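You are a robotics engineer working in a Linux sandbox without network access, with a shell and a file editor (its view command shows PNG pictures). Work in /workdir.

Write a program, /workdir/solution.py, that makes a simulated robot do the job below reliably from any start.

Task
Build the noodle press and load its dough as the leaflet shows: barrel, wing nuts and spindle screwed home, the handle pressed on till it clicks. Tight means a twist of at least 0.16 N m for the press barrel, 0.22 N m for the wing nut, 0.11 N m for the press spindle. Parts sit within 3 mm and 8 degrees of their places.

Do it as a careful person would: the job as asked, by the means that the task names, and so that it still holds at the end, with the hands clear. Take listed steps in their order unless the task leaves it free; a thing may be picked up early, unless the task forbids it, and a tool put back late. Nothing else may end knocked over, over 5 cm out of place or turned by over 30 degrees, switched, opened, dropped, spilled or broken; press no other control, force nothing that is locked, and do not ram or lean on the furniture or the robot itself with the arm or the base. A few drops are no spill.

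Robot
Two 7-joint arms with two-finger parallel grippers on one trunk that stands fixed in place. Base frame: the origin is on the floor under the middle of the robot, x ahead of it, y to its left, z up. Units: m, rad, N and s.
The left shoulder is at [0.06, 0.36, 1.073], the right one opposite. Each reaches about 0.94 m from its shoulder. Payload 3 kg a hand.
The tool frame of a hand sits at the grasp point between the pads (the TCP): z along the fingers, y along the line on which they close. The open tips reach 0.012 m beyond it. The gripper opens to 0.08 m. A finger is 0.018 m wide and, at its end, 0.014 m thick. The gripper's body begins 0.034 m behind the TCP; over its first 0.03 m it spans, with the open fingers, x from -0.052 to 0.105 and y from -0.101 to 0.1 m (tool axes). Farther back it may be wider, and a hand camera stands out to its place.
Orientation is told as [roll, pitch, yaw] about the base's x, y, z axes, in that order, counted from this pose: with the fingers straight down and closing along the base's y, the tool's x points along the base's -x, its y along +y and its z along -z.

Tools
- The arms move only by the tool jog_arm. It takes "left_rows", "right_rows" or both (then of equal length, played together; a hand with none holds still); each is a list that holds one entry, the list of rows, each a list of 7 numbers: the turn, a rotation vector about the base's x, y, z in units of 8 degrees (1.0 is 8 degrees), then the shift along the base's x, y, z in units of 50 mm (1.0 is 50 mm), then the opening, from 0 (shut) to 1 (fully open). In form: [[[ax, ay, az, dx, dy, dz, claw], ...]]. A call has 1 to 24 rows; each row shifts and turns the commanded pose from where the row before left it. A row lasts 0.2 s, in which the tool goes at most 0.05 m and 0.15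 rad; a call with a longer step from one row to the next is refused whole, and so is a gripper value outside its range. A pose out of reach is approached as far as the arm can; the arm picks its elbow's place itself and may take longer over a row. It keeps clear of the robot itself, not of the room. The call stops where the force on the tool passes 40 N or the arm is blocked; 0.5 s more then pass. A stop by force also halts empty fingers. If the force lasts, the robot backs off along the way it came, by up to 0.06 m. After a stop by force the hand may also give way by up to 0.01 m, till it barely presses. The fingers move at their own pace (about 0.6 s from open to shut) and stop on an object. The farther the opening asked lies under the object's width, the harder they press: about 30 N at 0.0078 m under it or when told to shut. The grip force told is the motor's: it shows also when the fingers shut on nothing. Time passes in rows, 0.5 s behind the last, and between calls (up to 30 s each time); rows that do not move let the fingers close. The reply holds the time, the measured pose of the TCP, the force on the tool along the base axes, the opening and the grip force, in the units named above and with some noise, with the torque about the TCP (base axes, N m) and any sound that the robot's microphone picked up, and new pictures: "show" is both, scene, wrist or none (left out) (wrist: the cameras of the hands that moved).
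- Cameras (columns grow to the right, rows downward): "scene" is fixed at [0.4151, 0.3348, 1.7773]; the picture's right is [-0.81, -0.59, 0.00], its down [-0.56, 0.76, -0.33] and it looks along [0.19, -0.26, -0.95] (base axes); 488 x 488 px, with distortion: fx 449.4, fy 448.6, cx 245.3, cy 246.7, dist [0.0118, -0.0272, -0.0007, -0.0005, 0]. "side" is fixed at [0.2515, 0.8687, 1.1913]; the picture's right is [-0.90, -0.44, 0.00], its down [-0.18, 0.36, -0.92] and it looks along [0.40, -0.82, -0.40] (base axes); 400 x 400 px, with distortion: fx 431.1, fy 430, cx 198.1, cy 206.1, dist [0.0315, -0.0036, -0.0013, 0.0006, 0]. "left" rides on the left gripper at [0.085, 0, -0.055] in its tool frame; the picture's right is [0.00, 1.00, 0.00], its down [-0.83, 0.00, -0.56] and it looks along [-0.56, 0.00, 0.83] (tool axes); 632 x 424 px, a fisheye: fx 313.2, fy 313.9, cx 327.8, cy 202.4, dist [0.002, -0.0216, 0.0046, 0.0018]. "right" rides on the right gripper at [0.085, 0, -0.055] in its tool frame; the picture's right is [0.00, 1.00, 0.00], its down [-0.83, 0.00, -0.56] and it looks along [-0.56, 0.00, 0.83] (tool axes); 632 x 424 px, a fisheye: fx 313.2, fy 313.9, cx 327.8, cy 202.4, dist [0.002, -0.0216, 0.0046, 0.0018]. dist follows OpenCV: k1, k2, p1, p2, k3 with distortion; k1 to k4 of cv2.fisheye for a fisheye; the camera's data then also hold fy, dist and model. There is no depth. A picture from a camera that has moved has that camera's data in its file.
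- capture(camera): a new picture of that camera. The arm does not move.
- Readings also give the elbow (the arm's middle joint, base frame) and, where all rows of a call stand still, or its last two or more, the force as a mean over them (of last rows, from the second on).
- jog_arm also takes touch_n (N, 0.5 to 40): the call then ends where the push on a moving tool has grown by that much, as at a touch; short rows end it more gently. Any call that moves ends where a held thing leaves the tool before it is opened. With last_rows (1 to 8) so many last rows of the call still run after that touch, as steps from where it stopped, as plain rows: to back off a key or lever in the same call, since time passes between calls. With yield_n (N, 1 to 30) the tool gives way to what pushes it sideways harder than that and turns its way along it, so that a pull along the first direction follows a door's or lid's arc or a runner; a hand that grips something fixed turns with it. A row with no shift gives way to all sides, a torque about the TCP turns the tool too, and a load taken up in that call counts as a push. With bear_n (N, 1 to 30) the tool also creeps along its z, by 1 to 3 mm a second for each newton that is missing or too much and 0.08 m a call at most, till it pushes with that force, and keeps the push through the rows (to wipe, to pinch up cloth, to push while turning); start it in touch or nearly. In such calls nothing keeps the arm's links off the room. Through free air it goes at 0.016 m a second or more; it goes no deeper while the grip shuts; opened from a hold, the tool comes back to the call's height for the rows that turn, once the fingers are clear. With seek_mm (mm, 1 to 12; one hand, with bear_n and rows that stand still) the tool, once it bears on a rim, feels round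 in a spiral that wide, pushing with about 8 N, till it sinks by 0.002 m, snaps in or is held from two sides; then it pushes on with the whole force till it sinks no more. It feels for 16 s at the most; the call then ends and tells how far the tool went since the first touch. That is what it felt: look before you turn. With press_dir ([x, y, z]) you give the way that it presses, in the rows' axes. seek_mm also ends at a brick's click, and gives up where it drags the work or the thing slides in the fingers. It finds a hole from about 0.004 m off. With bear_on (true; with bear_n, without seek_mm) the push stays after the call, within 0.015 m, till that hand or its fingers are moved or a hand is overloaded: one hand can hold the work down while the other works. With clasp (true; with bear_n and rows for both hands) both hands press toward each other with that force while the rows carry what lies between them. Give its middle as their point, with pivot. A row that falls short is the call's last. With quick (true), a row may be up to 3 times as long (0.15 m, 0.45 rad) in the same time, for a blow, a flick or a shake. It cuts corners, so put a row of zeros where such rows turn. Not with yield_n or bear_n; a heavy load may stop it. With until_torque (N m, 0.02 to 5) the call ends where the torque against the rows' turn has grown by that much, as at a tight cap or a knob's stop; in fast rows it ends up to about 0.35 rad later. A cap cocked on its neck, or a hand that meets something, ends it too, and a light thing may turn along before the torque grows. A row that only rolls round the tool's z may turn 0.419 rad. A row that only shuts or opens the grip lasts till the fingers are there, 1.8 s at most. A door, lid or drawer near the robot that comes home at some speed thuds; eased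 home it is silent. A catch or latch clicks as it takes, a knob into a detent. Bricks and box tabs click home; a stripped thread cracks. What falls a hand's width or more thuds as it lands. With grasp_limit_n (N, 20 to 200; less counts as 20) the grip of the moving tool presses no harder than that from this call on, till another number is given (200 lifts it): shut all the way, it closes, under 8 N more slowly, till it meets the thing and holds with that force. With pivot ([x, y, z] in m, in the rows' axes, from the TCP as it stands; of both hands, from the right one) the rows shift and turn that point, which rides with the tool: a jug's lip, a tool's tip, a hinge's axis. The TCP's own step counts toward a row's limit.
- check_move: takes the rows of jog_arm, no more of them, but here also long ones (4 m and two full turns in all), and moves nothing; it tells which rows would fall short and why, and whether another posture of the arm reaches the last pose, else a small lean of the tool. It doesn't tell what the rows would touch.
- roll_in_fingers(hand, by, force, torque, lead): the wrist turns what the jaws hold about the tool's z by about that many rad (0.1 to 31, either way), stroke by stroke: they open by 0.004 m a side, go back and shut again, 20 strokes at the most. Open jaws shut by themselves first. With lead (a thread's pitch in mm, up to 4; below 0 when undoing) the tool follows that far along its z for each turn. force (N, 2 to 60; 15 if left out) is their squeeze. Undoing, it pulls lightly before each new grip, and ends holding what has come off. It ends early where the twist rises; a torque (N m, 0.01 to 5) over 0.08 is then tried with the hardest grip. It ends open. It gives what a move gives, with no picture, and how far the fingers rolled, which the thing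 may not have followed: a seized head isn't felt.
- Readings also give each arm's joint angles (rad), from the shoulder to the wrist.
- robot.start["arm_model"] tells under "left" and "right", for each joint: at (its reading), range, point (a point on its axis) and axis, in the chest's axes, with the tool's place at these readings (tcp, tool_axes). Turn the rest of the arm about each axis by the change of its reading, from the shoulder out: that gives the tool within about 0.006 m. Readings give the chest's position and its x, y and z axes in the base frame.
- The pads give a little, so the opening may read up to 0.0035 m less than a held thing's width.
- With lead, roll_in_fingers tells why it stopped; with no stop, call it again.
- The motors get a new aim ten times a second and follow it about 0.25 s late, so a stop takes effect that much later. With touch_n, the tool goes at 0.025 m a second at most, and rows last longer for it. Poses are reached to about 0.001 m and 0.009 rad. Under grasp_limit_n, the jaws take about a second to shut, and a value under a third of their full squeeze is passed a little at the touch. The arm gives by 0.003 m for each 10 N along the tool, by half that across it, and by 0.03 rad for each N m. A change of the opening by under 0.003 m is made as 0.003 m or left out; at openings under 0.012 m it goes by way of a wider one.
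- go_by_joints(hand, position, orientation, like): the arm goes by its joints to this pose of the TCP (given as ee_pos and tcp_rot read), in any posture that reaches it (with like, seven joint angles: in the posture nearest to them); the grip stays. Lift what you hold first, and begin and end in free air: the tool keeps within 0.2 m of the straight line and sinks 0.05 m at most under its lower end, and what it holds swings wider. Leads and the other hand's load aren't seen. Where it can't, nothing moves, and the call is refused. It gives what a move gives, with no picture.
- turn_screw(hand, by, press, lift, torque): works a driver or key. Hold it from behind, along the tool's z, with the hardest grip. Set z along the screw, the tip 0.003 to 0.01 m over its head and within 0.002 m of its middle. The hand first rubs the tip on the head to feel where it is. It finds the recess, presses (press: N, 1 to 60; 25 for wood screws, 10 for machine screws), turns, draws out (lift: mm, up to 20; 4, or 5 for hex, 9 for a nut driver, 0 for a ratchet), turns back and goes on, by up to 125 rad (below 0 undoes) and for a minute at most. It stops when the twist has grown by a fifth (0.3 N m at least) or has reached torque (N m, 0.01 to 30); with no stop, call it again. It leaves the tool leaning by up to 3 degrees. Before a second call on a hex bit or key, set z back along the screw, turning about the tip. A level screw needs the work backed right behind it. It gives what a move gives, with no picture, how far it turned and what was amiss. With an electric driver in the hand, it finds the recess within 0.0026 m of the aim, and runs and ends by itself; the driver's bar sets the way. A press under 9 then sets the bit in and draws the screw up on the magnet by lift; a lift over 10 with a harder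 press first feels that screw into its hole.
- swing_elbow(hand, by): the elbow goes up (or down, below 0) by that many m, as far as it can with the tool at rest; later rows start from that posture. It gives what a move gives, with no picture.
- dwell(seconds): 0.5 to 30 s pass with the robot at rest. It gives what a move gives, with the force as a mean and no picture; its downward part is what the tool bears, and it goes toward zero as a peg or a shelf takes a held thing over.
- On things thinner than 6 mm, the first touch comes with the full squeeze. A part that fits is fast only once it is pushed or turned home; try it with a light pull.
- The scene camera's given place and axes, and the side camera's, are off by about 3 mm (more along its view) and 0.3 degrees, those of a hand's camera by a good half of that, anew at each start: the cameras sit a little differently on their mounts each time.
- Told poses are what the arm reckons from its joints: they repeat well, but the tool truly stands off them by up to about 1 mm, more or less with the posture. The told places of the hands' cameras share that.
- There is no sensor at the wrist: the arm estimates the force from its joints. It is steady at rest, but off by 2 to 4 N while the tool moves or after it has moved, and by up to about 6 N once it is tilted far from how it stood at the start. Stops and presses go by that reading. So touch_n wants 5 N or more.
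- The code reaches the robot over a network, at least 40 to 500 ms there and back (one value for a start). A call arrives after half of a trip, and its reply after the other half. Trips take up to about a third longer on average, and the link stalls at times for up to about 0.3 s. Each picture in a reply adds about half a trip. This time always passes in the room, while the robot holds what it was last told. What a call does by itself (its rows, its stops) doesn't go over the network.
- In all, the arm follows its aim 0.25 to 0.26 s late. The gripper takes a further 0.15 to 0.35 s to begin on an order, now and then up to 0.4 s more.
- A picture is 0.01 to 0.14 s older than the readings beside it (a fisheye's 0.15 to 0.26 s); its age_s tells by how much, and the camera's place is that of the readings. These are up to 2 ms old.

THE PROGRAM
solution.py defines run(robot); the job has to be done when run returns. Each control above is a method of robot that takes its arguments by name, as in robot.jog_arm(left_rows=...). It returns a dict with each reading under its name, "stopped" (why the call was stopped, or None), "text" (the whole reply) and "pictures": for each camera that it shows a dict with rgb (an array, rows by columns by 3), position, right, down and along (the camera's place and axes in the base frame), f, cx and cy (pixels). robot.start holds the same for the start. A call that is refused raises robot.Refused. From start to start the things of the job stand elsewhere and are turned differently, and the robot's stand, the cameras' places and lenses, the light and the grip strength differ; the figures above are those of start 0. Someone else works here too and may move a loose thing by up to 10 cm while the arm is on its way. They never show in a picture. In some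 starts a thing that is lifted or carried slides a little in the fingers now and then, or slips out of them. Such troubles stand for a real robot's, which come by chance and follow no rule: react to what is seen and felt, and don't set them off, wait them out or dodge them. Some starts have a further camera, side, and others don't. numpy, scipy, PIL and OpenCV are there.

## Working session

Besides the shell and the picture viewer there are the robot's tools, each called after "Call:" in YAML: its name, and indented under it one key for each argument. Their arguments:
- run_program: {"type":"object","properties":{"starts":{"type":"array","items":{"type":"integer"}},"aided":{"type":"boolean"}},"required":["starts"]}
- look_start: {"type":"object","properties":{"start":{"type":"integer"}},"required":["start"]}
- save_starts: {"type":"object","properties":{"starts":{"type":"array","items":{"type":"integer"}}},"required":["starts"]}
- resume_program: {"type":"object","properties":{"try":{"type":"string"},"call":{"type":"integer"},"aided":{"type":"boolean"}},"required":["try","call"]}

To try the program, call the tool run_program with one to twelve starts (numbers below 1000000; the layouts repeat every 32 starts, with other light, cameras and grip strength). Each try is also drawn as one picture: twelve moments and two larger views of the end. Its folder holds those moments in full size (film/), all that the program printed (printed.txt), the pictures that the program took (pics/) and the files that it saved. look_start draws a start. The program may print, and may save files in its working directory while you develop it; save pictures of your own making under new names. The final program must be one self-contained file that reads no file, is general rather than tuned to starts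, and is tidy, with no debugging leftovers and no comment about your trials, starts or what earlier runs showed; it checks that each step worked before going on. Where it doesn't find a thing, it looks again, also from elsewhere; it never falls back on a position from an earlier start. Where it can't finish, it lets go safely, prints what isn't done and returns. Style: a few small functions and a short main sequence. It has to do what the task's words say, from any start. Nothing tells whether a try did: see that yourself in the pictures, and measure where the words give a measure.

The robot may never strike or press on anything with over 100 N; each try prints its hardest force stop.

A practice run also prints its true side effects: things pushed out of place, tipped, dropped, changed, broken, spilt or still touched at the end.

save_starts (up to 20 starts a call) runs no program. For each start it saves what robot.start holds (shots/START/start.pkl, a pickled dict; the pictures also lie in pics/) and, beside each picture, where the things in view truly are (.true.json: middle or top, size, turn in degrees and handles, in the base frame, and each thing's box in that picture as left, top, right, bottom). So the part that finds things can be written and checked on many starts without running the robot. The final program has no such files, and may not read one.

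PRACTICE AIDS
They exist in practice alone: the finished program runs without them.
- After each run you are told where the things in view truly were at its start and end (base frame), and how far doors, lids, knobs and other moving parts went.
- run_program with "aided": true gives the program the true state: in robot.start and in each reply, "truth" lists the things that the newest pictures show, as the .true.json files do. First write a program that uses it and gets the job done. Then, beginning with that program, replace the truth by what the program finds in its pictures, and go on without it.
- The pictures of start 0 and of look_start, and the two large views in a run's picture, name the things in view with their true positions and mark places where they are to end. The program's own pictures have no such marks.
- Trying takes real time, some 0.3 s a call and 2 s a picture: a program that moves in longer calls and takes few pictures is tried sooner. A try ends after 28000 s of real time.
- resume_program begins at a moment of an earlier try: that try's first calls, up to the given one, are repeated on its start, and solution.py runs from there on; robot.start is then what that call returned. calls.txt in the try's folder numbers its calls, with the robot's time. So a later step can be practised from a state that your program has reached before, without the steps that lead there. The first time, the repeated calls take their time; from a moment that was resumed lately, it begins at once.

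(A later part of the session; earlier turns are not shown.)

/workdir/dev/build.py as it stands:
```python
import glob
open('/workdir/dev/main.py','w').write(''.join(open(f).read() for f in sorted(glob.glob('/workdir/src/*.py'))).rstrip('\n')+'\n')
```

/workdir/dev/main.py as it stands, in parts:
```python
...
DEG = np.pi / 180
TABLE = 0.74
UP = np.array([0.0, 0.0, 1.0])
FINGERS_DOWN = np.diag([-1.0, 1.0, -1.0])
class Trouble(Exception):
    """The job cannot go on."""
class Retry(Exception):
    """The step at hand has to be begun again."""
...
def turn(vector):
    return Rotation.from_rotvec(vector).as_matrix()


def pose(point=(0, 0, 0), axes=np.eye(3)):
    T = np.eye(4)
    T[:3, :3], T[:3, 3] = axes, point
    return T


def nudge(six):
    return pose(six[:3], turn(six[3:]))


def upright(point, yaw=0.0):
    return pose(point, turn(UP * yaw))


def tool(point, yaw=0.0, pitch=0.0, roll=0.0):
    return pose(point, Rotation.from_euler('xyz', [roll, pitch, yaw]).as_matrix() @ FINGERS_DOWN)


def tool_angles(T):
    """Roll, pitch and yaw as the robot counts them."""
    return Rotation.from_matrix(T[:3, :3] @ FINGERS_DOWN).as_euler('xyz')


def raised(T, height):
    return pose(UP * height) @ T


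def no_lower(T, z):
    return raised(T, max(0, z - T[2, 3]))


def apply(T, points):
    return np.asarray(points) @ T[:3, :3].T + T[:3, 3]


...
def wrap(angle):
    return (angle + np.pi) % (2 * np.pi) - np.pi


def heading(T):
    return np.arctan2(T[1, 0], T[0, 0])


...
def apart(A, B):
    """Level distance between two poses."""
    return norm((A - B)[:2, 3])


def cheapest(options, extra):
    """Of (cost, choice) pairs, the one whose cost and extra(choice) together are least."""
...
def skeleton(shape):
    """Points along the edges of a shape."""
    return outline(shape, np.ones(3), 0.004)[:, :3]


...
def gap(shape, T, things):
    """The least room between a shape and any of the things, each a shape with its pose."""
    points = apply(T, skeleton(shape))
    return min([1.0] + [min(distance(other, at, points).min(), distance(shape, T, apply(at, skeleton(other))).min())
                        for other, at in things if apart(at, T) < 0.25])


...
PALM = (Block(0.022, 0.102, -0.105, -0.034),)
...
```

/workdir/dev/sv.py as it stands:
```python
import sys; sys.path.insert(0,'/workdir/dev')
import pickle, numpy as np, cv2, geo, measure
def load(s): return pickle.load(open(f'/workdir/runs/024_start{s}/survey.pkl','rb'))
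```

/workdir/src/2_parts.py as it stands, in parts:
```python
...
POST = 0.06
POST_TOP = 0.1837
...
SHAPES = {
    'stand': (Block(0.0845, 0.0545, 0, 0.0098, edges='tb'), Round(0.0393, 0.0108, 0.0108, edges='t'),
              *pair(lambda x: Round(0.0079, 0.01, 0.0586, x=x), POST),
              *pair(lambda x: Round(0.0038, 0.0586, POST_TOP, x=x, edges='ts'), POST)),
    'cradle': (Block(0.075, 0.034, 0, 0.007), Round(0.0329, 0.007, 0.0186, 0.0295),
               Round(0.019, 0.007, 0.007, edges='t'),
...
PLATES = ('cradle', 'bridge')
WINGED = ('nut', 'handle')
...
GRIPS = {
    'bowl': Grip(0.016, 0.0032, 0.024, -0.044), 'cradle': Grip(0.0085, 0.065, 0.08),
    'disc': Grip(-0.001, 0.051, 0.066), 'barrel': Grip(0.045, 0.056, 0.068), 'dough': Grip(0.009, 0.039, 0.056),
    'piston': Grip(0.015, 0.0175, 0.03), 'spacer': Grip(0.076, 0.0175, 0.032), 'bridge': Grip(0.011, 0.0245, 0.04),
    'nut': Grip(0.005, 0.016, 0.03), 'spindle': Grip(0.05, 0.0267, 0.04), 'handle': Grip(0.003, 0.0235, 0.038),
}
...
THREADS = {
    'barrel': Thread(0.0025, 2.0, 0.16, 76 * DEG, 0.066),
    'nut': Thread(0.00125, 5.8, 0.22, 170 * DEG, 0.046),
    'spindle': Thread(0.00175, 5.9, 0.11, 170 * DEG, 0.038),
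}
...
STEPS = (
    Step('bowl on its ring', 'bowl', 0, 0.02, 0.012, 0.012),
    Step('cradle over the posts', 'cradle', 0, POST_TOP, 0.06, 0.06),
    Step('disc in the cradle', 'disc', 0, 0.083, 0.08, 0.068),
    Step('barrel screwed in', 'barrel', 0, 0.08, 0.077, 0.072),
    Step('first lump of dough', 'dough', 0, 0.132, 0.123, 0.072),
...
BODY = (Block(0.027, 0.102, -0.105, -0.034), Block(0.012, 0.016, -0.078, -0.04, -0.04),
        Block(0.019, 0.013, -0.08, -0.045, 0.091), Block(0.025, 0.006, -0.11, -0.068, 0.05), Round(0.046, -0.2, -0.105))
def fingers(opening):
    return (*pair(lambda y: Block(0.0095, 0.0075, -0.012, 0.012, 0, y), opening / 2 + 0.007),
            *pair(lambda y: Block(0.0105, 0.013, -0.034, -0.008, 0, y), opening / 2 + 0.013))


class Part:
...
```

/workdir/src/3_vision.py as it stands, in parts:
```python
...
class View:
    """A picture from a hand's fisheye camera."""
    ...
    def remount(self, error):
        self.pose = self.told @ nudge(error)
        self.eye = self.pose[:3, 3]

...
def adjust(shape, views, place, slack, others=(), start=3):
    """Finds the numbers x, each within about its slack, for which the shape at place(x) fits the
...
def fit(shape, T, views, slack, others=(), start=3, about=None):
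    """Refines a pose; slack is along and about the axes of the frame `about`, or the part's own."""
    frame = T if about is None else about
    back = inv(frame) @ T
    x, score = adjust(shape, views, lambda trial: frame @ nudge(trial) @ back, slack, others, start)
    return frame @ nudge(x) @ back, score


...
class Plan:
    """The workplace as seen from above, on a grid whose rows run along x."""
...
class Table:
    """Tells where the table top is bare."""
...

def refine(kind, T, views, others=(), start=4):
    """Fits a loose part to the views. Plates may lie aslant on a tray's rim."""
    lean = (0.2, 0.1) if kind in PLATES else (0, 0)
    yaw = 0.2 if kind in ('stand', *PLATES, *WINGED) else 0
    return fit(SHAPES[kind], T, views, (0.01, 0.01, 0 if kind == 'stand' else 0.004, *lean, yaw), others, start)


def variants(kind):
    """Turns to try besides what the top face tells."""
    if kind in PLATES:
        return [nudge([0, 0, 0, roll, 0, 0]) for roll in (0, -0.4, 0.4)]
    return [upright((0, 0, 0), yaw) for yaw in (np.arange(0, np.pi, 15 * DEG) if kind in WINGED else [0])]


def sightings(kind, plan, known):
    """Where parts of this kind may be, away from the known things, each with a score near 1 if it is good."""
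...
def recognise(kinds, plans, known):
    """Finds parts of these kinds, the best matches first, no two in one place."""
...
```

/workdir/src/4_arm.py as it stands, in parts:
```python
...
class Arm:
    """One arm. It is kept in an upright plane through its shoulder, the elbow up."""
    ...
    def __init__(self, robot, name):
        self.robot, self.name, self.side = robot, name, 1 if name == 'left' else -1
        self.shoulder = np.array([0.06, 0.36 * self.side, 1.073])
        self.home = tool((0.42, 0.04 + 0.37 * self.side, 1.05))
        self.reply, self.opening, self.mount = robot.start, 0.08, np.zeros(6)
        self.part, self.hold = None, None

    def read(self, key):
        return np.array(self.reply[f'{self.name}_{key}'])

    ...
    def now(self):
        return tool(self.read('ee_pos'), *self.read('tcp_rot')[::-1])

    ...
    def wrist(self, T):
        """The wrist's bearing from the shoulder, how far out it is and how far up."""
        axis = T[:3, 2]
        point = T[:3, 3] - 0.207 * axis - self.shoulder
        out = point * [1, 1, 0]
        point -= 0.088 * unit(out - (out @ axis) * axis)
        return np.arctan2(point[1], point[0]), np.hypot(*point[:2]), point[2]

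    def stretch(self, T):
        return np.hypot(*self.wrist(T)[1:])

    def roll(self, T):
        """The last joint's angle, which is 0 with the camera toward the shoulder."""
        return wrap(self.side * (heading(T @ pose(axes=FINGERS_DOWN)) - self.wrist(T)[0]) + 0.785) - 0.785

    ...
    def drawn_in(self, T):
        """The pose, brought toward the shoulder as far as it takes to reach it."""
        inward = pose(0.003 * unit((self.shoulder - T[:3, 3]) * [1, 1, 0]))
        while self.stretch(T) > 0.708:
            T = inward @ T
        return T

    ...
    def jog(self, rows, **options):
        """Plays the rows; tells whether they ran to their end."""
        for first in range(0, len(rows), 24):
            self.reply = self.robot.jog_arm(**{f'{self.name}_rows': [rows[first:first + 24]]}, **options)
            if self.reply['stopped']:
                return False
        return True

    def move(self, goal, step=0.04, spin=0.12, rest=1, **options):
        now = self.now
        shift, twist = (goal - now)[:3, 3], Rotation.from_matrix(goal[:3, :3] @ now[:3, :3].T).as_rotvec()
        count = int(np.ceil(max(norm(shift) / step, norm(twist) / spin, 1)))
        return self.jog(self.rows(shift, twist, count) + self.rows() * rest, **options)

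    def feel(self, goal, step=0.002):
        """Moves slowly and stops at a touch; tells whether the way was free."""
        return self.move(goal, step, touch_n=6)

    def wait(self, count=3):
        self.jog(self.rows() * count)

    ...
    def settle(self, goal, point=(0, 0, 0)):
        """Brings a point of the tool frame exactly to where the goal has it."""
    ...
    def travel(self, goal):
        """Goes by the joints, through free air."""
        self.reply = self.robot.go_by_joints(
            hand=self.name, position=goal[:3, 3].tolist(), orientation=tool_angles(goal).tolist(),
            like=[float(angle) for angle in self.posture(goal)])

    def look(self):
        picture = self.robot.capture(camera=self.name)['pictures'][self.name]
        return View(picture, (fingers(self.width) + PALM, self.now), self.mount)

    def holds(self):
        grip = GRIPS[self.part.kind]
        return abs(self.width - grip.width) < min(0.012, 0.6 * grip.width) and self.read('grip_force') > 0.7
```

View /workdir/view/t.png

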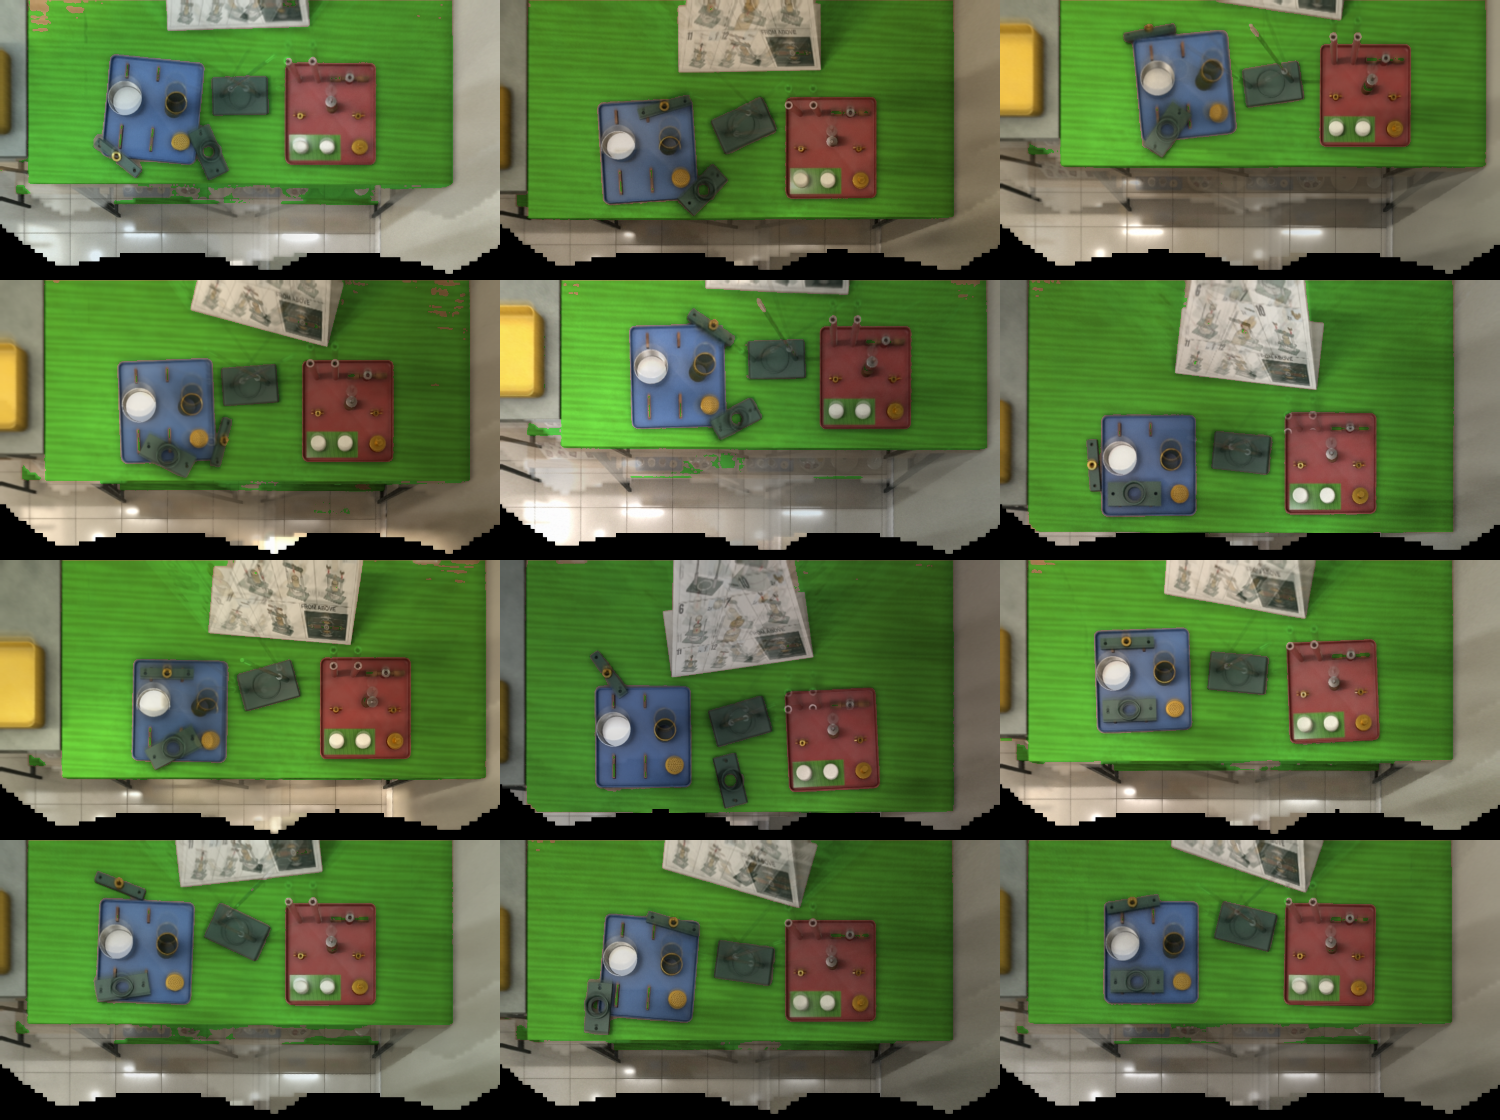

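```bash
cd /workdir/src && python3 - <<'EOF'
s=open('3_vision.py').read()
s=s.replace('''def refine(kind, T, views, others=(), start=4):
    """Fits a loose part to the views. Plates may lie aslant on a tray's rim."""
    lean = (0.2, 0.1) if kind in PLATES else (0, 0)
    yaw = 0.2 if kind in ('stand', *PLATES, *WINGED) else 0
    return fit(SHAPES[kind], T, views, (0.01, 0.01, 0 if kind == 'stand' else 0.004, *lean, yaw), others, start)
''','''def refine(kind, T, views, others=(), start=4):
    """Fits a loose part to the views. Plates may lie aslant on a tray's rim; the rest keep their level."""
    aslant = (0.004, 0.2, 0.1) if kind in PLATES else (0, 0, 0)
    yaw = 0.2 if kind in ('stand', *PLATES, *WINGED) else 0
    return fit(SHAPES[kind], T, views, (0.01, 0.01, *aslant, yaw), others, start)


def refine_level(kind, T, views, others):
    """Fits a loose part on whichever level suits the views best: table, tray or rest."""
    tries = []
    for rest in (0, 0.004, 0.013):
        sight = T[:3, 3] - views[0].eye
        tries.append(refine(kind, pose(sight * (TABLE + rest - T[2, 3]) / sight[2]) @ T, views, others))
    return max(tries, key=lambda each: each[1] + 0.05 * (abs(each[0][2, 3] - T[2, 3]) < 0.001))
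''')
open('3_vision.py','w').write(s)
s=open('4_arm.py').read()
s=s.replace("        self.part, self.hold = None, None\n","        self.offset, self.part, self.hold, self.heard = np.eye(4), None, None, ''\n")
s=s.replace("""            if self.reply['stopped']:
                return False""","""            self.heard += ' '.join(text for text in self.reply['text'].splitlines() if text.startswith('heard'))
            if self.reply['stopped']:
                return False""")
s=s.replace("self.side * (heading(T @ pose(axes=FINGERS_DOWN)) - self.wrist(T)[0])","self.side * (tool_angles(T)[2] - self.wrist(T)[0])")
open('4_arm.py','w').write(s)
EOF
cat > 5_plan.py <<'EOF'
# ---------------------------------------------------------------- choosing grips and places

def awkwardness(arm, T, part, at, things):
    """How hard it is for the arm to hold the part, lying at `at`, from the tool pose T."""
    strain = arm.strain(T)
    if strain == np.inf:
        return strain
    jaws = fingers(GRIPS[part.kind].opening)
    room = min(gap(jaws, T, things) + 0.003, gap(BODY, T, things + [(part.shape, at)]),
               apply(T, skeleton(BODY))[:, 2].min() - TABLE - 0.013,
               apply(T, skeleton(jaws))[:, 2].min() - TABLE + 0.004)
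    return np.inf if room < 0.002 else strain + 60 * max(0, 0.014 - room)


def grips(part):
    """The ways to grip a part, as costs with tool poses in the part's frame."""
    grip = GRIPS[part.kind]
    yaws = (0, np.pi) if part.kind in WINGED else np.arange(0, 2 * np.pi, 5 * DEG)
    most = 60 if part.kind in PLATES else 30
    for yaw, pitch in product(yaws, np.arange(-most, most + 1, 10) * DEG):
        corner = turn([0, pitch, 0]) @ [0.0095 * np.sign(pitch), 0, -0.012]
        back = -corner[0] * (abs(pitch) > 35 * DEG)
        T = upright((0, 0, 0), yaw) @ tool((back, grip.aside, grip.tip - corner[2]), 0, pitch)
        yield 2.5 * abs(pitch) + 0.3 * (pitch != 0), T


def stroke_start(arm, kind, seat):
    """The tool's yaw at which each stroke of a screwed part begins."""
    middle = arm.wrist(tool(seat[:3, 3]))[0]
    if kind == 'barrel':
        middle = min(heading(seat), heading(seat) + np.pi, key=lambda yaw: abs(arm.roll(tool(seat[:3, 3], yaw)) + 0.785))
    return middle + THREADS[kind].stroke / 2


def choose_seat(arm, part, hold, seat, things):
    """The cost and the pose of the part, turned on its seat as suits the hand that holds it."""
    if part.kind in THREADS:
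        yaws = [stroke_start(arm, part.kind, seat) - tool_angles(seat @ inv(hold))[2]]
    else:
        yaws = np.arange(0, 2 * np.pi, np.pi if part.kind in (*PLATES, 'handle') else 5 * DEG)
    seats = [seat @ upright((0, 0, 0), yaw) for yaw in yaws]
    return cheapest([(arm.strain(at @ inv(hold)), at) for at in seats],
                    lambda at: awkwardness(arm, at @ inv(hold), part, at, things))


def choose_grip(arm, part, things, seat=None):
    """The best tool pose in the part's frame; for a plate, if it can be, one that also serves on the seat."""
    def extra(grip):
        cost = awkwardness(arm, part.pose @ grip, part, part.pose, things)
        if cost < np.inf and seat is not None and part.kind in PLATES:
            cost += min(5, choose_seat(arm, part, inv(grip), seat, things)[0])
        return cost

    return cheapest([(cost + arm.strain(part.pose @ grip), grip) for cost, grip in grips(part)], extra)[1]


def choose_spot(arm, room, stand, things):
    """Where to lay the held part on the bare table: the tool's pose for it and the part's, once it lies."""
    part, points = arm.part, skeleton(arm.part.shape)
    options = []
    for x, y, yaw in product(np.arange(0.35, 0.8, 0.025), np.arange(-0.1, 0.6, 0.025), np.arange(0, 2 * np.pi, 30 * DEG)):
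        flat = upright((x, y * arm.side, TABLE), yaw)
        if apart(flat, stand) > 0.2 and arm.stretch(tool(flat[:3, 3])) < 0.68 and room(apply(flat, points[::4])) > 0.015:
            options += [(2 * apart(flat, arm.now) + 3 * abs(lean), (flat, lean)) for lean in np.arange(-2, 3) * 15 * DEG]

    def leaned(flat, lean):
        at = flat @ pose(axes=turn(lean * arm.hold[1, :3]))
        return raised(at, TABLE - apply(at, points)[:, 2].min())

    def extra(choice):
        at = leaned(*choice)
        return np.inf if gap(part.shape, at, things) < 0.02 else awkwardness(arm, at @ inv(arm.hold), part, at, things)

    choice = cheapest(options, extra)[1]
    return choice and (leaned(*choice) @ inv(arm.hold), choice[0])


EOF
cat > 6_job.py <<'EOF'
# ---------------------------------------------------------------- the job

# Where the hands look from, as x, y of the left hand, y of the right one, and yaw; a second round if need be.
SURVEYS = ([(x, 0.3, -0.22, 0) for x in (0.7, 0.55, 0.4)], [(x, 0.4, -0.16, -80 * DEG) for x in (0.8, 0.62, 0.44)])
SEEN = 0.3


class Job:
    def __init__(self, robot):
        self.robot, self.arms = robot, (Arm(robot, 'left'), Arm(robot, 'right'))
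        self.parts, self.stand, self.table, self.steps = [], None, None, list(STEPS)

    def things(self, *without):
        return [(part.shape, part.pose) for part in self.parts if part not in without]

    def loose(self, kind):
        return [part for part in self.parts if part.kind == kind and not part.mounted]

    def arm_for(self, part):
        return min(self.arms, key=lambda arm: arm.stretch(tool(part.pose[:3, 3])))

    def seat(self, arm, step, height):
        return arm.offset @ self.stand.pose @ pose((step.x, 0, height))

    def move_stand(self, T):
        change = T @ inv(self.stand.pose)
        for part in self.parts:
            if part.mounted:
                part.pose = change @ part.pose

    def cruise(self, arm, goal):
        """Up, across above everything, and down to the goal."""
        top = max([TABLE + POST_TOP] + [apply(T, skeleton(shape))[:, 2].max() for shape, T in self.things(arm.part)])
        below = apply(arm.hold, skeleton(arm.part.shape))[:, 2].max() if arm.part else 0
        height = top + 0.035 + max(0.04, below)
        if arm.now[2, 3] < height - 0.005:
            arm.move(arm.drawn_in(no_lower(arm.now, height)), 0.03)
        arm.travel(arm.drawn_in(no_lower(goal, height)))
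        if norm((arm.now - goal)[:3, 3]) > 0.002:
            arm.move(goal, 0.02, rest=2)

    def park(self, *arms):
        for arm in arms:
            if apart(arm.now, arm.home) > 0.13 or arm.now[2, 3] < 1.0:
                self.cruise(arm, arm.home)

    def use(self, arm):
        self.park(*[other for other in self.arms if other is not arm])

    # ------------------------------------------------------------ finding

    def survey(self, with_stand=False):
        """Finds all loose parts anew, and the stand if asked."""
        self.parts = [part for part in self.parts if part.mounted]
        missing, views = ['stand'] * with_stand + [step.kind for step in self.steps], []
        for arm in self.arms:
            arm.grip(0.08)
        for stations in SURVEYS:
            self.park(*self.arms)
            plans = [Plan([self.view_from(arm, tool((x, ys[i], 1.06), yaw)) for x, *ys, yaw in stations])
                     for i, arm in enumerate(self.arms)]
            views += plans[0].views + plans[1].views
            for part in recognise(missing, plans, [] if 'stand' in missing else self.things()):
                missing.remove(part.kind)
                if part.kind == 'stand' and self.stand:
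                    self.move_stand(part.pose @ upright((0, 0, 0), np.pi * ((part.pose.T @ self.stand.pose)[0, 0] < 0)))
                else:
                    self.stand = part if part.kind == 'stand' else self.stand
                    self.parts.append(part)
            if not missing:
                break
        if 'stand' in missing:
            raise Trouble('the stand was not found')
        self.table = Table(views, self.stand.pose)

    def view_from(self, arm, T):
        self.cruise(arm, arm.drawn_in(T))
        return arm.look()

    def calibrate(self, arm):
        """Finds how the camera sits on its mount, and where this arm has the stand, from four sides."""
        self.use(arm)
        stand, views = self.stand.pose, []
        for yaw, z in ((60, 1.02), (0, 0.99), (-60, 1.02), (-115, 0.99)):
            views.append(self.view_from(arm, tool((*stand[:2, 3], z), arm.side * yaw * DEG) @ pose((0.06, 0, 0))))

        def place(x):
            for view in views:
                view.remount(x[6:])
            return stand @ nudge(x[:6])

        slack = [0.01, 0.01, 0.0003, 0, 0, 0.05] + [0.002] * 3 + [0.004] * 3
        x, score = adjust(self.stand.shape, views, place, slack, self.things(self.stand), start=8)
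        if score < SEEN:
            raise Retry('the stand is not where it was seen')
        arm.mount = x[6:]
        if arm is self.arms[0]:
            self.move_stand(place(x))
        arm.offset = place(x) @ inv(self.stand.pose)

    # ------------------------------------------------------------ making room

    def overreach(self, stand):
        """By how much the hardest step would overstretch its arm with the stand there."""
        return max(arm.stretch(tool(apply(stand, [step.x, 0, step.entry + GRIPS[step.kind].tip + 0.03]))) - 0.705
                   for step in self.steps for arm in map(self.arm_for, self.loose(step.kind)))

    def choose_stand_place(self, lifted):
        room, base = self.table.room([self.stand, *lifted]), skeleton(self.stand.shape[:1])
        shifts = product(np.arange(-0.24, 0.03, 0.01), np.arange(-0.14, 0.15, 0.01), [0])

        def extra(T):
            free = room(apply(T, base))
            return np.inf if free < 0.01 or self.overreach(T) > -0.003 else 4 * max(0, 0.022 - free)

        return cheapest([(norm(shift), pose(shift) @ self.stand.pose) for shift in shifts], extra)[1]

    def bring_stand_near(self):
        """Sees to it that the arms reach all of the press, clearing plates out of the way."""
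        if self.overreach(self.stand.pose) <= 0:
            return
        goal = self.choose_stand_place([])
        if goal is None:
            plates = [part for kind in PLATES for part in self.loose(kind)]
            goal = self.choose_stand_place(plates)
            if goal is None or not plates:
                raise Trouble('there is no room for the stand within reach')
            plate = min(plates, key=lambda part: gap(part.shape, part.pose, [(self.stand.shape, goal)]))
            self.pick(self.arm_for(plate), plate)
            self.lay_down(self.arm_for(plate), goal)
        else:
            self.carry_stand((goal - self.stand.pose)[:3, 3])
        raise Retry('things were rearranged')

    def post_grip(self, arm):
        """The hand on the nearer post, leaning away from the other one."""
        stand = self.stand.pose
        out = stand[:3, 0] * np.sign(stand[1, 0]) * arm.side
        leans = [tool(stand[:3, 3] + POST * out + 0.162 * UP, np.arctan2(-out[1], -out[0]), -lean * DEG)
                 for lean in (22, 26, 30, 34)]
        return next((T for T in leans if arm.stretch(raised(T, 0.04)) < 0.705), leans[-1]), out

    def both(self, shift, count):
        rows = {f'{arm.name}_rows': [arm.rows(shift, count=count) + arm.rows()] for arm in self.arms}
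        self.arms[0].reply = self.arms[1].reply = self.robot.jog_arm(**rows)
        return not self.arms[0].reply['stopped'] and all(0.003 < arm.width < 0.012 for arm in self.arms)

    def carry_stand(self, shift):
        """Carries the stand by its two posts, just over the table."""
        views = []
        for arm in self.arms:
            grip, out = self.post_grip(arm)
            arm.grip(0.04)
            views.append(self.view_from(arm, pose(0.07 * out + 0.05 * UP) @ grip))
        T, score = refine('stand', self.stand.pose, views, self.things(self.stand), start=8)
        if score < SEEN / 2:
            raise Retry('the stand is not where it was seen')
        self.move_stand(T)
        for arm in self.arms:
            grip = self.post_grip(arm)[0]
            arm.settle(raised(grip, 0.045))
            arm.feel(grip, 0.004)
            arm.opening = 0
        if self.both((0, 0, 0), 8):
            if self.both(0.018 * UP, 6):
                self.both(shift, 22)
            self.both(-0.018 * UP, 12)
        for arm in self.arms:
            arm.opening = 0.04
        self.both((0, 0, 0), 5)
        self.both(0.05 * UP, 5)
        for arm in self.arms:
            arm.move(arm.drawn_in(pose(0.07 * self.post_grip(arm)[1]) @ arm.now), 0.02)
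        self.move_stand(pose(shift) @ self.stand.pose)

    # ------------------------------------------------------------ taking and laying down

    def pick(self, arm, part, seat=None):
        """Takes a part after two close looks at it."""
        self.use(arm)
        others, views = self.things(part), []
        grip = choose_grip(arm, part, others, seat)
        if grip is None:
            raise Retry(f'there is no free grip on the {part.kind}')
        arm.grip(GRIPS[part.kind].opening)
        views.append(self.view_from(arm, raised(part.pose @ grip, 0.09)))
        self.locate(part, views)
        arm.move(raised(part.pose @ grip, 0.035), 0.01, rest=2)
        views.append(arm.look())
        self.locate(part, views)
        goal = part.pose @ grip
        arm.settle(raised(goal, 0.018))
        arm.feel(raised(arm.now, goal[2, 3] - arm.now[2, 3]))
        arm.part = part
        if arm.now[2, 3] > goal[2, 3] + 0.005 or not self.close(arm):
            self.release(arm)
            raise Retry(f'the {part.kind} was missed')
        arm.hold = inv(arm.now) @ part.pose
        arm.hold[1, 3] -= apply(arm.hold, [0, 0, GRIPS[part.kind].tip + 0.005])[1] + GRIPS[part.kind].aside
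        arm.move(raised(arm.now, 0.045), 0.008)
        self.check_hold(arm)

    def locate(self, part, views):
        others = self.things(part)
        T, score = refine(part.kind, part.pose, views, others, start=6)
        if len(views) > 1 and part.kind not in PLATES and T[2, 3] < TABLE + 0.02:
            T, score = refine_level(part.kind, T, views, others)
        if score < SEEN:
            raise Retry(f'the {part.kind} is not where it was seen')
        part.pose = T

    def close(self, arm):
        """Shuts the grip; on dough only as far as it takes to hold it."""
        for opening in ((0.04, 0.037, 0.034, 0.031) if arm.part.kind == 'dough' else (0,)):
            arm.grip(opening)
            arm.wait(8 if opening else 3)
            if arm.holds():
                return True
        return False

    def check_hold(self, arm):
        if not arm.holds():
            kind = arm.part.kind
            self.release(arm, 0)
            raise Retry(f'the {kind} left the fingers')

    def release(self, arm, rise=0.05):
        arm.grip(max(arm.opening, GRIPS[arm.part.kind].opening))
        arm.wait(2)
        arm.part = None
        arm.move(raised(arm.now, rise), 0.015, rest=2)

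    def lay_down(self, arm, stand):
        """Lays the held part on the bare table, clear of the stand's place."""
        part = arm.part
        spot = choose_spot(arm, self.table.room(), stand, self.things(part))
        if spot is None:
            raise Trouble(f'there is no room to lay the {part.kind} down')
        self.cruise(arm, raised(spot[0], 0.04))
        self.check_hold(arm)
        arm.feel(raised(spot[0], -0.008))
        part.pose = spot[1]
        self.release(arm)

    # ------------------------------------------------------------ building

    def measure_hold(self, arm, view):
        """Finds how the part really sits in the fingers."""
        part = arm.part
        slack = (0.003, 0.0007, 0.002, 0.02, 0.06, 0.05)
        T, score = fit(part.shape, arm.now @ arm.hold, [view], slack, start=6, about=arm.now)
        if score > SEEN:
            arm.hold = inv(arm.now) @ T

    def measure_stand(self, arm, view):
        """Follows the stand if it has shifted."""
        known = arm.offset @ self.stand.pose
        others = self.things(self.stand, arm.part) + [(arm.part.shape, arm.now @ arm.hold)]
        T, score = refine('stand', known, [view], others)
        shift = norm(apply(T - known, [[-POST, 0, 0], [POST, 0, 0]]), axis=1).max()
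        if score > SEEN and shift > 0.0015:
            self.move_stand(inv(arm.offset) @ T)

    def aim(self, arm, step, lift):
        """The tool's pose that has the held part on its place, raised by lift."""
        part = arm.part
        at = choose_seat(arm, part, arm.hold, self.seat(arm, step, step.stop), self.things(part))[1]
        if at is None:
            self.lay_down(arm, self.stand.pose)
            raise Retry(f'the {part.kind} needs another grip')
        return inv(self.seat(arm, step, step.stop)) @ at

    def insert(self, arm, step):
        """Brings the held part over its place and lowers it home."""
        turned = self.aim(arm, step, 0)

        def goal(height):
            return self.seat(arm, step, height) @ turned @ inv(arm.hold)

        self.cruise(arm, arm.drawn_in(goal(max(step.entry, POST_TOP - GRIPS[step.kind].tip) + 0.02)))
        for _ in range(3):
            arm.move(goal(step.entry + 0.016), 0.01, rest=2)
            self.check_hold(arm)
            view = arm.look()
            self.measure_hold(arm, view)
            self.measure_stand(arm, view)
            arm.settle(goal(step.entry + 0.005), arm.hold[:3, 3])
            if self.lower(arm, goal(step.stop)[2, 3]):
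                arm.part.pose = self.stand.pose @ pose((step.x, 0, step.seat)) @ turned
                return
            arm.move(raised(arm.now, goal(step.entry + 0.016)[2, 3] - arm.now[2, 3]), 0.005)
        self.lay_down(arm, self.stand.pose)
        raise Retry(f'the {step.kind} does not go into its place')

    def lower(self, arm, z):
        """Lowers the hand to z, feeling for the way in where the part catches."""
        soft = arm.part.kind == 'dough'
        for _ in range(3):
            arm.feel(raised(arm.now, z - arm.now[2, 3] - (0 if soft else 0.003)))
            if arm.now[2, 3] < z + 0.003:
                return True
            if soft or not arm.holds():
                break
            arm.jog(arm.rows() * 4, bear_n=8, seek_mm=3, press_dir=[0, 0, -1])
        return False

    def screw(self, arm, step):
        """Turns the part in strokes till the twist has risen or the pads have slid on it for a turn."""
        thread, seat = THREADS[step.kind], self.seat(arm, step, step.seat)
        start, full, turned = stroke_start(arm, step.kind, seat), 2 * np.pi * thread.turns, 0
        low = seat[2, 3] + GRIPS[step.kind].tip + 0.012
        high = arm.now[2, 3]

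        def spot():
            return np.r_[seat[:2, 3], max(low, high - thread.pitch * turned / (2 * np.pi))]

        while turned < full + 2 * np.pi:
            left = (tool_angles(arm.now)[2] - start + thread.stroke + 0.5) % (2 * np.pi) - 0.5
            if left < 0.1:
                arm.grip(thread.opening)
                arm.jog(arm.rows(spin=UP * (thread.stroke - left), count=int(thread.stroke / 0.38) + 1))
                arm.move(tool(spot(), start))
                arm.grip(0)
                self.check_hold(arm)
                continue
            before, careful = tool_angles(arm.now)[2], turned + left > full - 2.5
            turned += left
            rows = arm.rows(spot() - arm.now[:3, 3], -UP * left, int(left / (0.07 if careful else 0.14)) + 1)
            ran = arm.jog(rows, until_torque=0.45 if careful else 0.55)
            turned += wrap(before - tool_angles(arm.now)[2] - left)
            if careful or not ran:
                arm.wait(4)
                if arm.read('wrist_torque')[2] > thread.twist + 0.22 and turned > full - 2 * np.pi:
                    break
        arm.part.pose = upright(arm.part.pose[:3, 3], tool_angles(arm.now)[2])

    def press_on(self, arm):
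        """Presses the handle down till it clicks, with the shut fingertips if the grip is not enough."""
        arm.jog(arm.rows() * 8, bear_n=12)
        if 'snap' in arm.heard:
            return
        part = arm.part
        self.release(arm, 0.025)
        arm.grip(0)
        arm.part = part
        for force in (15, 22, 30):
            arm.jog(arm.rows() * 15, bear_n=force)
            if 'snap' in arm.heard:
                return
        raise Trouble('the handle does not click')

    def inspect(self, arm, part, step):
        """Checks by eye that the part is on its seat."""
        play = 0.002 if step.kind in ('bowl', 'disc', 'dough', 'piston') else 0.0003
        slack = (play, play, 0.003, 0, 0, 0.2 * (step.kind in WINGED))
        T, score = fit(part.shape, arm.offset @ part.pose, [arm.look()], slack, self.things(part))
        part.mounted = True

    def do(self, step):
        parts = self.loose(step.kind)
        if not parts:
            raise Retry(f'no {step.kind} is to be seen')
        part, arm = parts[0], self.arm_for(parts[0])
        self.pick(arm, part, self.seat(arm, step, step.stop))
        arm.heard = ''
        self.insert(arm, step)
        if step.kind in THREADS:
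            self.screw(arm, step)
        if step.kind == 'handle':
            self.press_on(arm)
        self.release(arm, max(0.045, TABLE + POST_TOP + 0.035 - arm.now[2, 3]))
        self.inspect(arm, part, step)
        self.steps.remove(step)

    def prepare(self):
        self.bring_stand_near()
        for arm in self.arms:
            self.calibrate(arm)
        self.survey()

    def persist(self, action, *arguments, with_stand=False):
        """Carries out an action, looking at everything anew before each further try."""
        for _ in range(5):
            try:
                return action(*arguments)
            except Retry as reason:
                print(f'Looking again: {reason}.')
                last = reason
                self.survey(with_stand)
        raise Trouble(last)

    def finish(self):
        """Lays down what is still held and takes the hands away."""
        for arm in self.arms:
            if arm.part:
                self.release(arm)
            self.park(arm)


def run(robot):
    job = Job(robot)
    try:
        job.survey(with_stand=True)
        job.persist(job.prepare, with_stand=True)
        for step in STEPS:
            job.persist(job.do, step)
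        print('The press is built and loaded.')
    except (Trouble, robot.Refused) as reason:
        print(f'Stopped: {reason}. Not done: ' + ', '.join(step.name for step in job.steps) + '.')
    job.finish()
EOF
sed -i "s/'nut': Thread(0.00125, 5.8, 0.22, 170 \* DEG/'nut': Thread(0.00125, 5.8, 0.22, 180 * DEG/; s/'spindle': Thread(0.00175, 5.9, 0.11, 170 \* DEG/'spindle': Thread(0.00175, 5.9, 0.11, 180 * DEG/" 2_parts.py
cd /workdir; python3 - <<'EOF'
import pickle
for f,k,r in pickle.load(open('runs/023_start5/log.pkl','rb')):
    if 'snap' in r['text']: print([l for l in r['text'].split('\n') if 'snap' in l], [x for x in r if not x.startswith(('left','right'))])
EOF
```

```text
['heard: snap'] ['stopped', 'text', 'time', 'chest position', 'chest axes', 'heard', 'stops so far', 'truth']
```

```bash
cd /workdir/src && python3 - <<'EOF'
s=open('4_arm.py').read()
s=s.replace("""' '.join(text for text in self.reply['text'].splitlines() if text.startswith('heard'))""","""str(self.reply.get('heard', ''))""")
open('4_arm.py','w').write(s)
EOF
cat > /workdir/dev/tplan.py <<'EOF'
from tfind import *
import pickle,os
class R:
    start=pickle.load(open('/workdir/shots/0/start.pkl','rb'))
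def ang(T): return np.round(tool_angles(T)/DEG).astype(int).tolist()
for s in range(int(sys.argv[1]),int(sys.argv[2])):
    d=load(s); V=[View(p,(fingers(w)+PALM,n),np.zeros(6)) for p,n,w in d]; f='/tmp/parts%d.pkl'%s
    if not os.path.exists(f): pickle.dump([(p.kind,p.pose) for p in recognise(['stand']+[st.kind for st in STEPS],[Plan(V[0::2]),Plan(V[1::2])],[])],open(f,'wb'))
    job=Job(R); job.parts=[Part(*p) for p in pickle.load(open(f,'rb'))]; job.stand=[p for p in job.parts if p.kind=='stand'][0]; job.table=Table(V,job.stand.pose)
    if s==2: job.parts.append(Part('bridge',upright((.921,.332,.748),101*DEG)@nudge([0,0,0,30*DEG,0,0])))
    t0=time.time(); o=job.overreach(job.stand.pose); out='%d over %.3f'%(s,o)
    if o>0:
        g=job.choose_stand_place([])
        if g is None:
            pl=[p for p in job.parts if p.kind in PLATES]; g=job.choose_stand_place(pl); out+=' CLEAR'
            p=min(pl,key=lambda part: gap(part.shape, part.pose, [(job.stand.shape, g)])); arm=job.arm_for(p); G=choose_grip(arm,p,job.things(p)); arm.part=p; arm.hold=inv(G)
            sp=choose_spot(arm,job.table.room(),g,job.things(p)); out+=' %s->%s'%(p.kind,np.round(sp[1][:2,3],2)); p.pose=sp[1]; arm.part=None
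        out+=' shift %s %s'%(np.round((g-job.stand.pose)[:2,3],2),[ang(job.post_grip(a)[0])[1] for a in job.arms]); job.move_stand(g)
    sy=heading(job.stand.pose)
    for st in STEPS:
        p=job.loose(st.kind)[0]; arm=job.arm_for(p); seat=job.seat(arm,st,st.stop); G=choose_grip(arm,p,job.things(p),seat)
        if G is None: out+=' | %s NOGRIP'%st.kind; at=seat
        else:
            c,at=choose_seat(arm,p,inv(G),seat,job.things(p)); c0=awkwardness(arm,p.pose@G,p,p.pose,job.things(p))
            if at is None: 
                arm.part=p; arm.hold=inv(G); sp=choose_spot(arm,job.table.room(),job.stand.pose,job.things(p)); arm.part=None; at=seat; out+=' | %s REGRIP %s %s %s'%(st.kind,ang(p.pose@G),np.round(sp[1][:2,3],2),ang(sp[0]))
            elif s in (0,4) or c>.9 or c0>.5 or st.kind in PLATES: out+=' | %s %s %.1f>%d %.1f'%(st.kind[:4],ang(p.pose@G),c0,wrap(2*(tool_angles(at@G)[2]-sy))/2/DEG,c)
        p.pose=raised(at,st.seat-st.stop); p.mounted=True
    print(out,'%.1fs'%(time.time()-t0))
EOF
cd /workdir/dev && python3 build.py && (OMP_NUM_THREADS=1 python3 tplan.py 0 6 > /tmp/a.txt 2>&1 & sleep 1; OMP_NUM_THREADS=1 python3 tplan.py 6 12 > /tmp/b.txt 2>&1; wait; cat /tmp/a.txt /tmp/b.txt)
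```

```text
/workdir/dev/main.py:618: UserWarning: Gimbal lock detected. Setting third angle to zero since it is not possible to uniquely determine all angles.
  stretch, roll = self.stretch(T), self.roll(T)
0 over 0.066 shift [-0.07 -0.03] [-22, -22] | bowl [0, 0, -40] 0.1>9 0.1 | crad [7, 1, -20] 0.2>-45 0.5 | disc [0, 0, -25] 0.0>49 0.6 | barr [0, 0, -20] 0.0>37 0.0 | doug [0, 0, 30] 0.0>-45 0.6 | doug [0, 0, 35] 0.0>-45 0.6 | pist [0, 0, 20] 0.0>-45 0.5 | spac [0, 0, 30] 0.0>-50 0.5 | spac [0, 0, 25] 0.0>-45 0.5 | brid [1, -12, -5] 0.0>-55 0.3 | nut [0, 10, 90] 0.6>27 0.3 | nut [0, 0, 76] 0.2>35 0.3 | spin [0, 0, 25] 0.0>31 0.3 | hand [0, 0, 89] 0.3>0 0.4 3.4s
1 over -0.026 | crad [2, 6, -74] 0.1>-29 0.4 | brid [0, 1, -19] 0.0>54 0.1 | nut [0, 30, 178] 1.0>15 0.3 3.2s
2 over 0.038 shift [-0.05  0.  ] [-22, -22] | crad [0, 0, 5] 0.0>40 0.2 | bridge REGRIP [6, 30, -175] [0.58 0.17] [0, 30, -10] | hand [0, 0, 89] 0.6>0 0.5 3.5s
3 over 0.026 shift [-0.01 -0.04] [-22, -22] | crad [0, -1, -72] 0.1>45 0.2 | brid [12, -6, 27] 0.1>45 0.0 4.2s
4 over 0.050 CLEAR cradle->[0.65 0.45] shift [-0.07  0.  ] [-22, -22] | bowl [0, 0, -35] 0.0>9 0.1 | crad [0, 0, 40] 0.2>39 0.2 | disc [0, 0, -25] 0.0>44 0.6 | barr [0, 0, -25] 0.0>37 0.0 | doug [0, 0, 30] 0.0>-55 0.6 | doug [0, 0, 20] 0.0>-55 0.6 | pist [0, 0, 10] 0.0>-49 0.5 | spac [0, 0, 30] 0.3>-60 0.5 | spac [0, 0, 20] 0.1>-50 0.5 | brid [0, -20, -28] 0.2>-85 0.2 | nut [0, 10, 90] 0.4>19 0.3 | nut [0, 0, 90] 0.3>27 0.3 | spin [0, 0, 15] 0.0>23 0.3 | hand [0, 0, 90] 0.4>0 0.4 3.7s
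5 over -0.097 | crad [1, 0, -45] 0.1>45 0.2 | brid [0, 1, 10] 0.1>5 0.2 2.9s
6 over -0.062 | crad [-1, -1, -27] 0.0>34 0.2 | brid [0, 2, -21] 0.0>69 0.1 | nut [0, 30, -179] 0.8>9 0.3 2.8s
7 over -0.086 | crad [0, 1, -131] 0.2>34 0.2 | brid [0, 7, -3] 0.0>-40 0.3 3.5s
8 over 0.037 shift [-0.03 -0.03] [-22, -22] | crad [1, -1, -43] 0.1>45 0.3 | brid [0, 1, -18] 0.0>69 0.0 2.7s
9 over 0.097 shift [-0.12 -0.02] [-22, -22] | crad [1, 0, -36] 0.1>45 0.3 | brid [0, -19, 4] 0.1>-65 0.1 3.2s
10 over 0.006 shift [-0.02  0.  ] [-22, -22] | crad [0, 0, 30] 0.0>34 0.3 | brid [0, 0, -21] 0.0>85 0.1 3.0s
11 over 0.090 shift [-0.13  0.01] [-22, -22] | crad [0, 1, -45] 0.1>45 0.3 | brid [0, 0, -11] 0.0>69 0.0 2.8s
```

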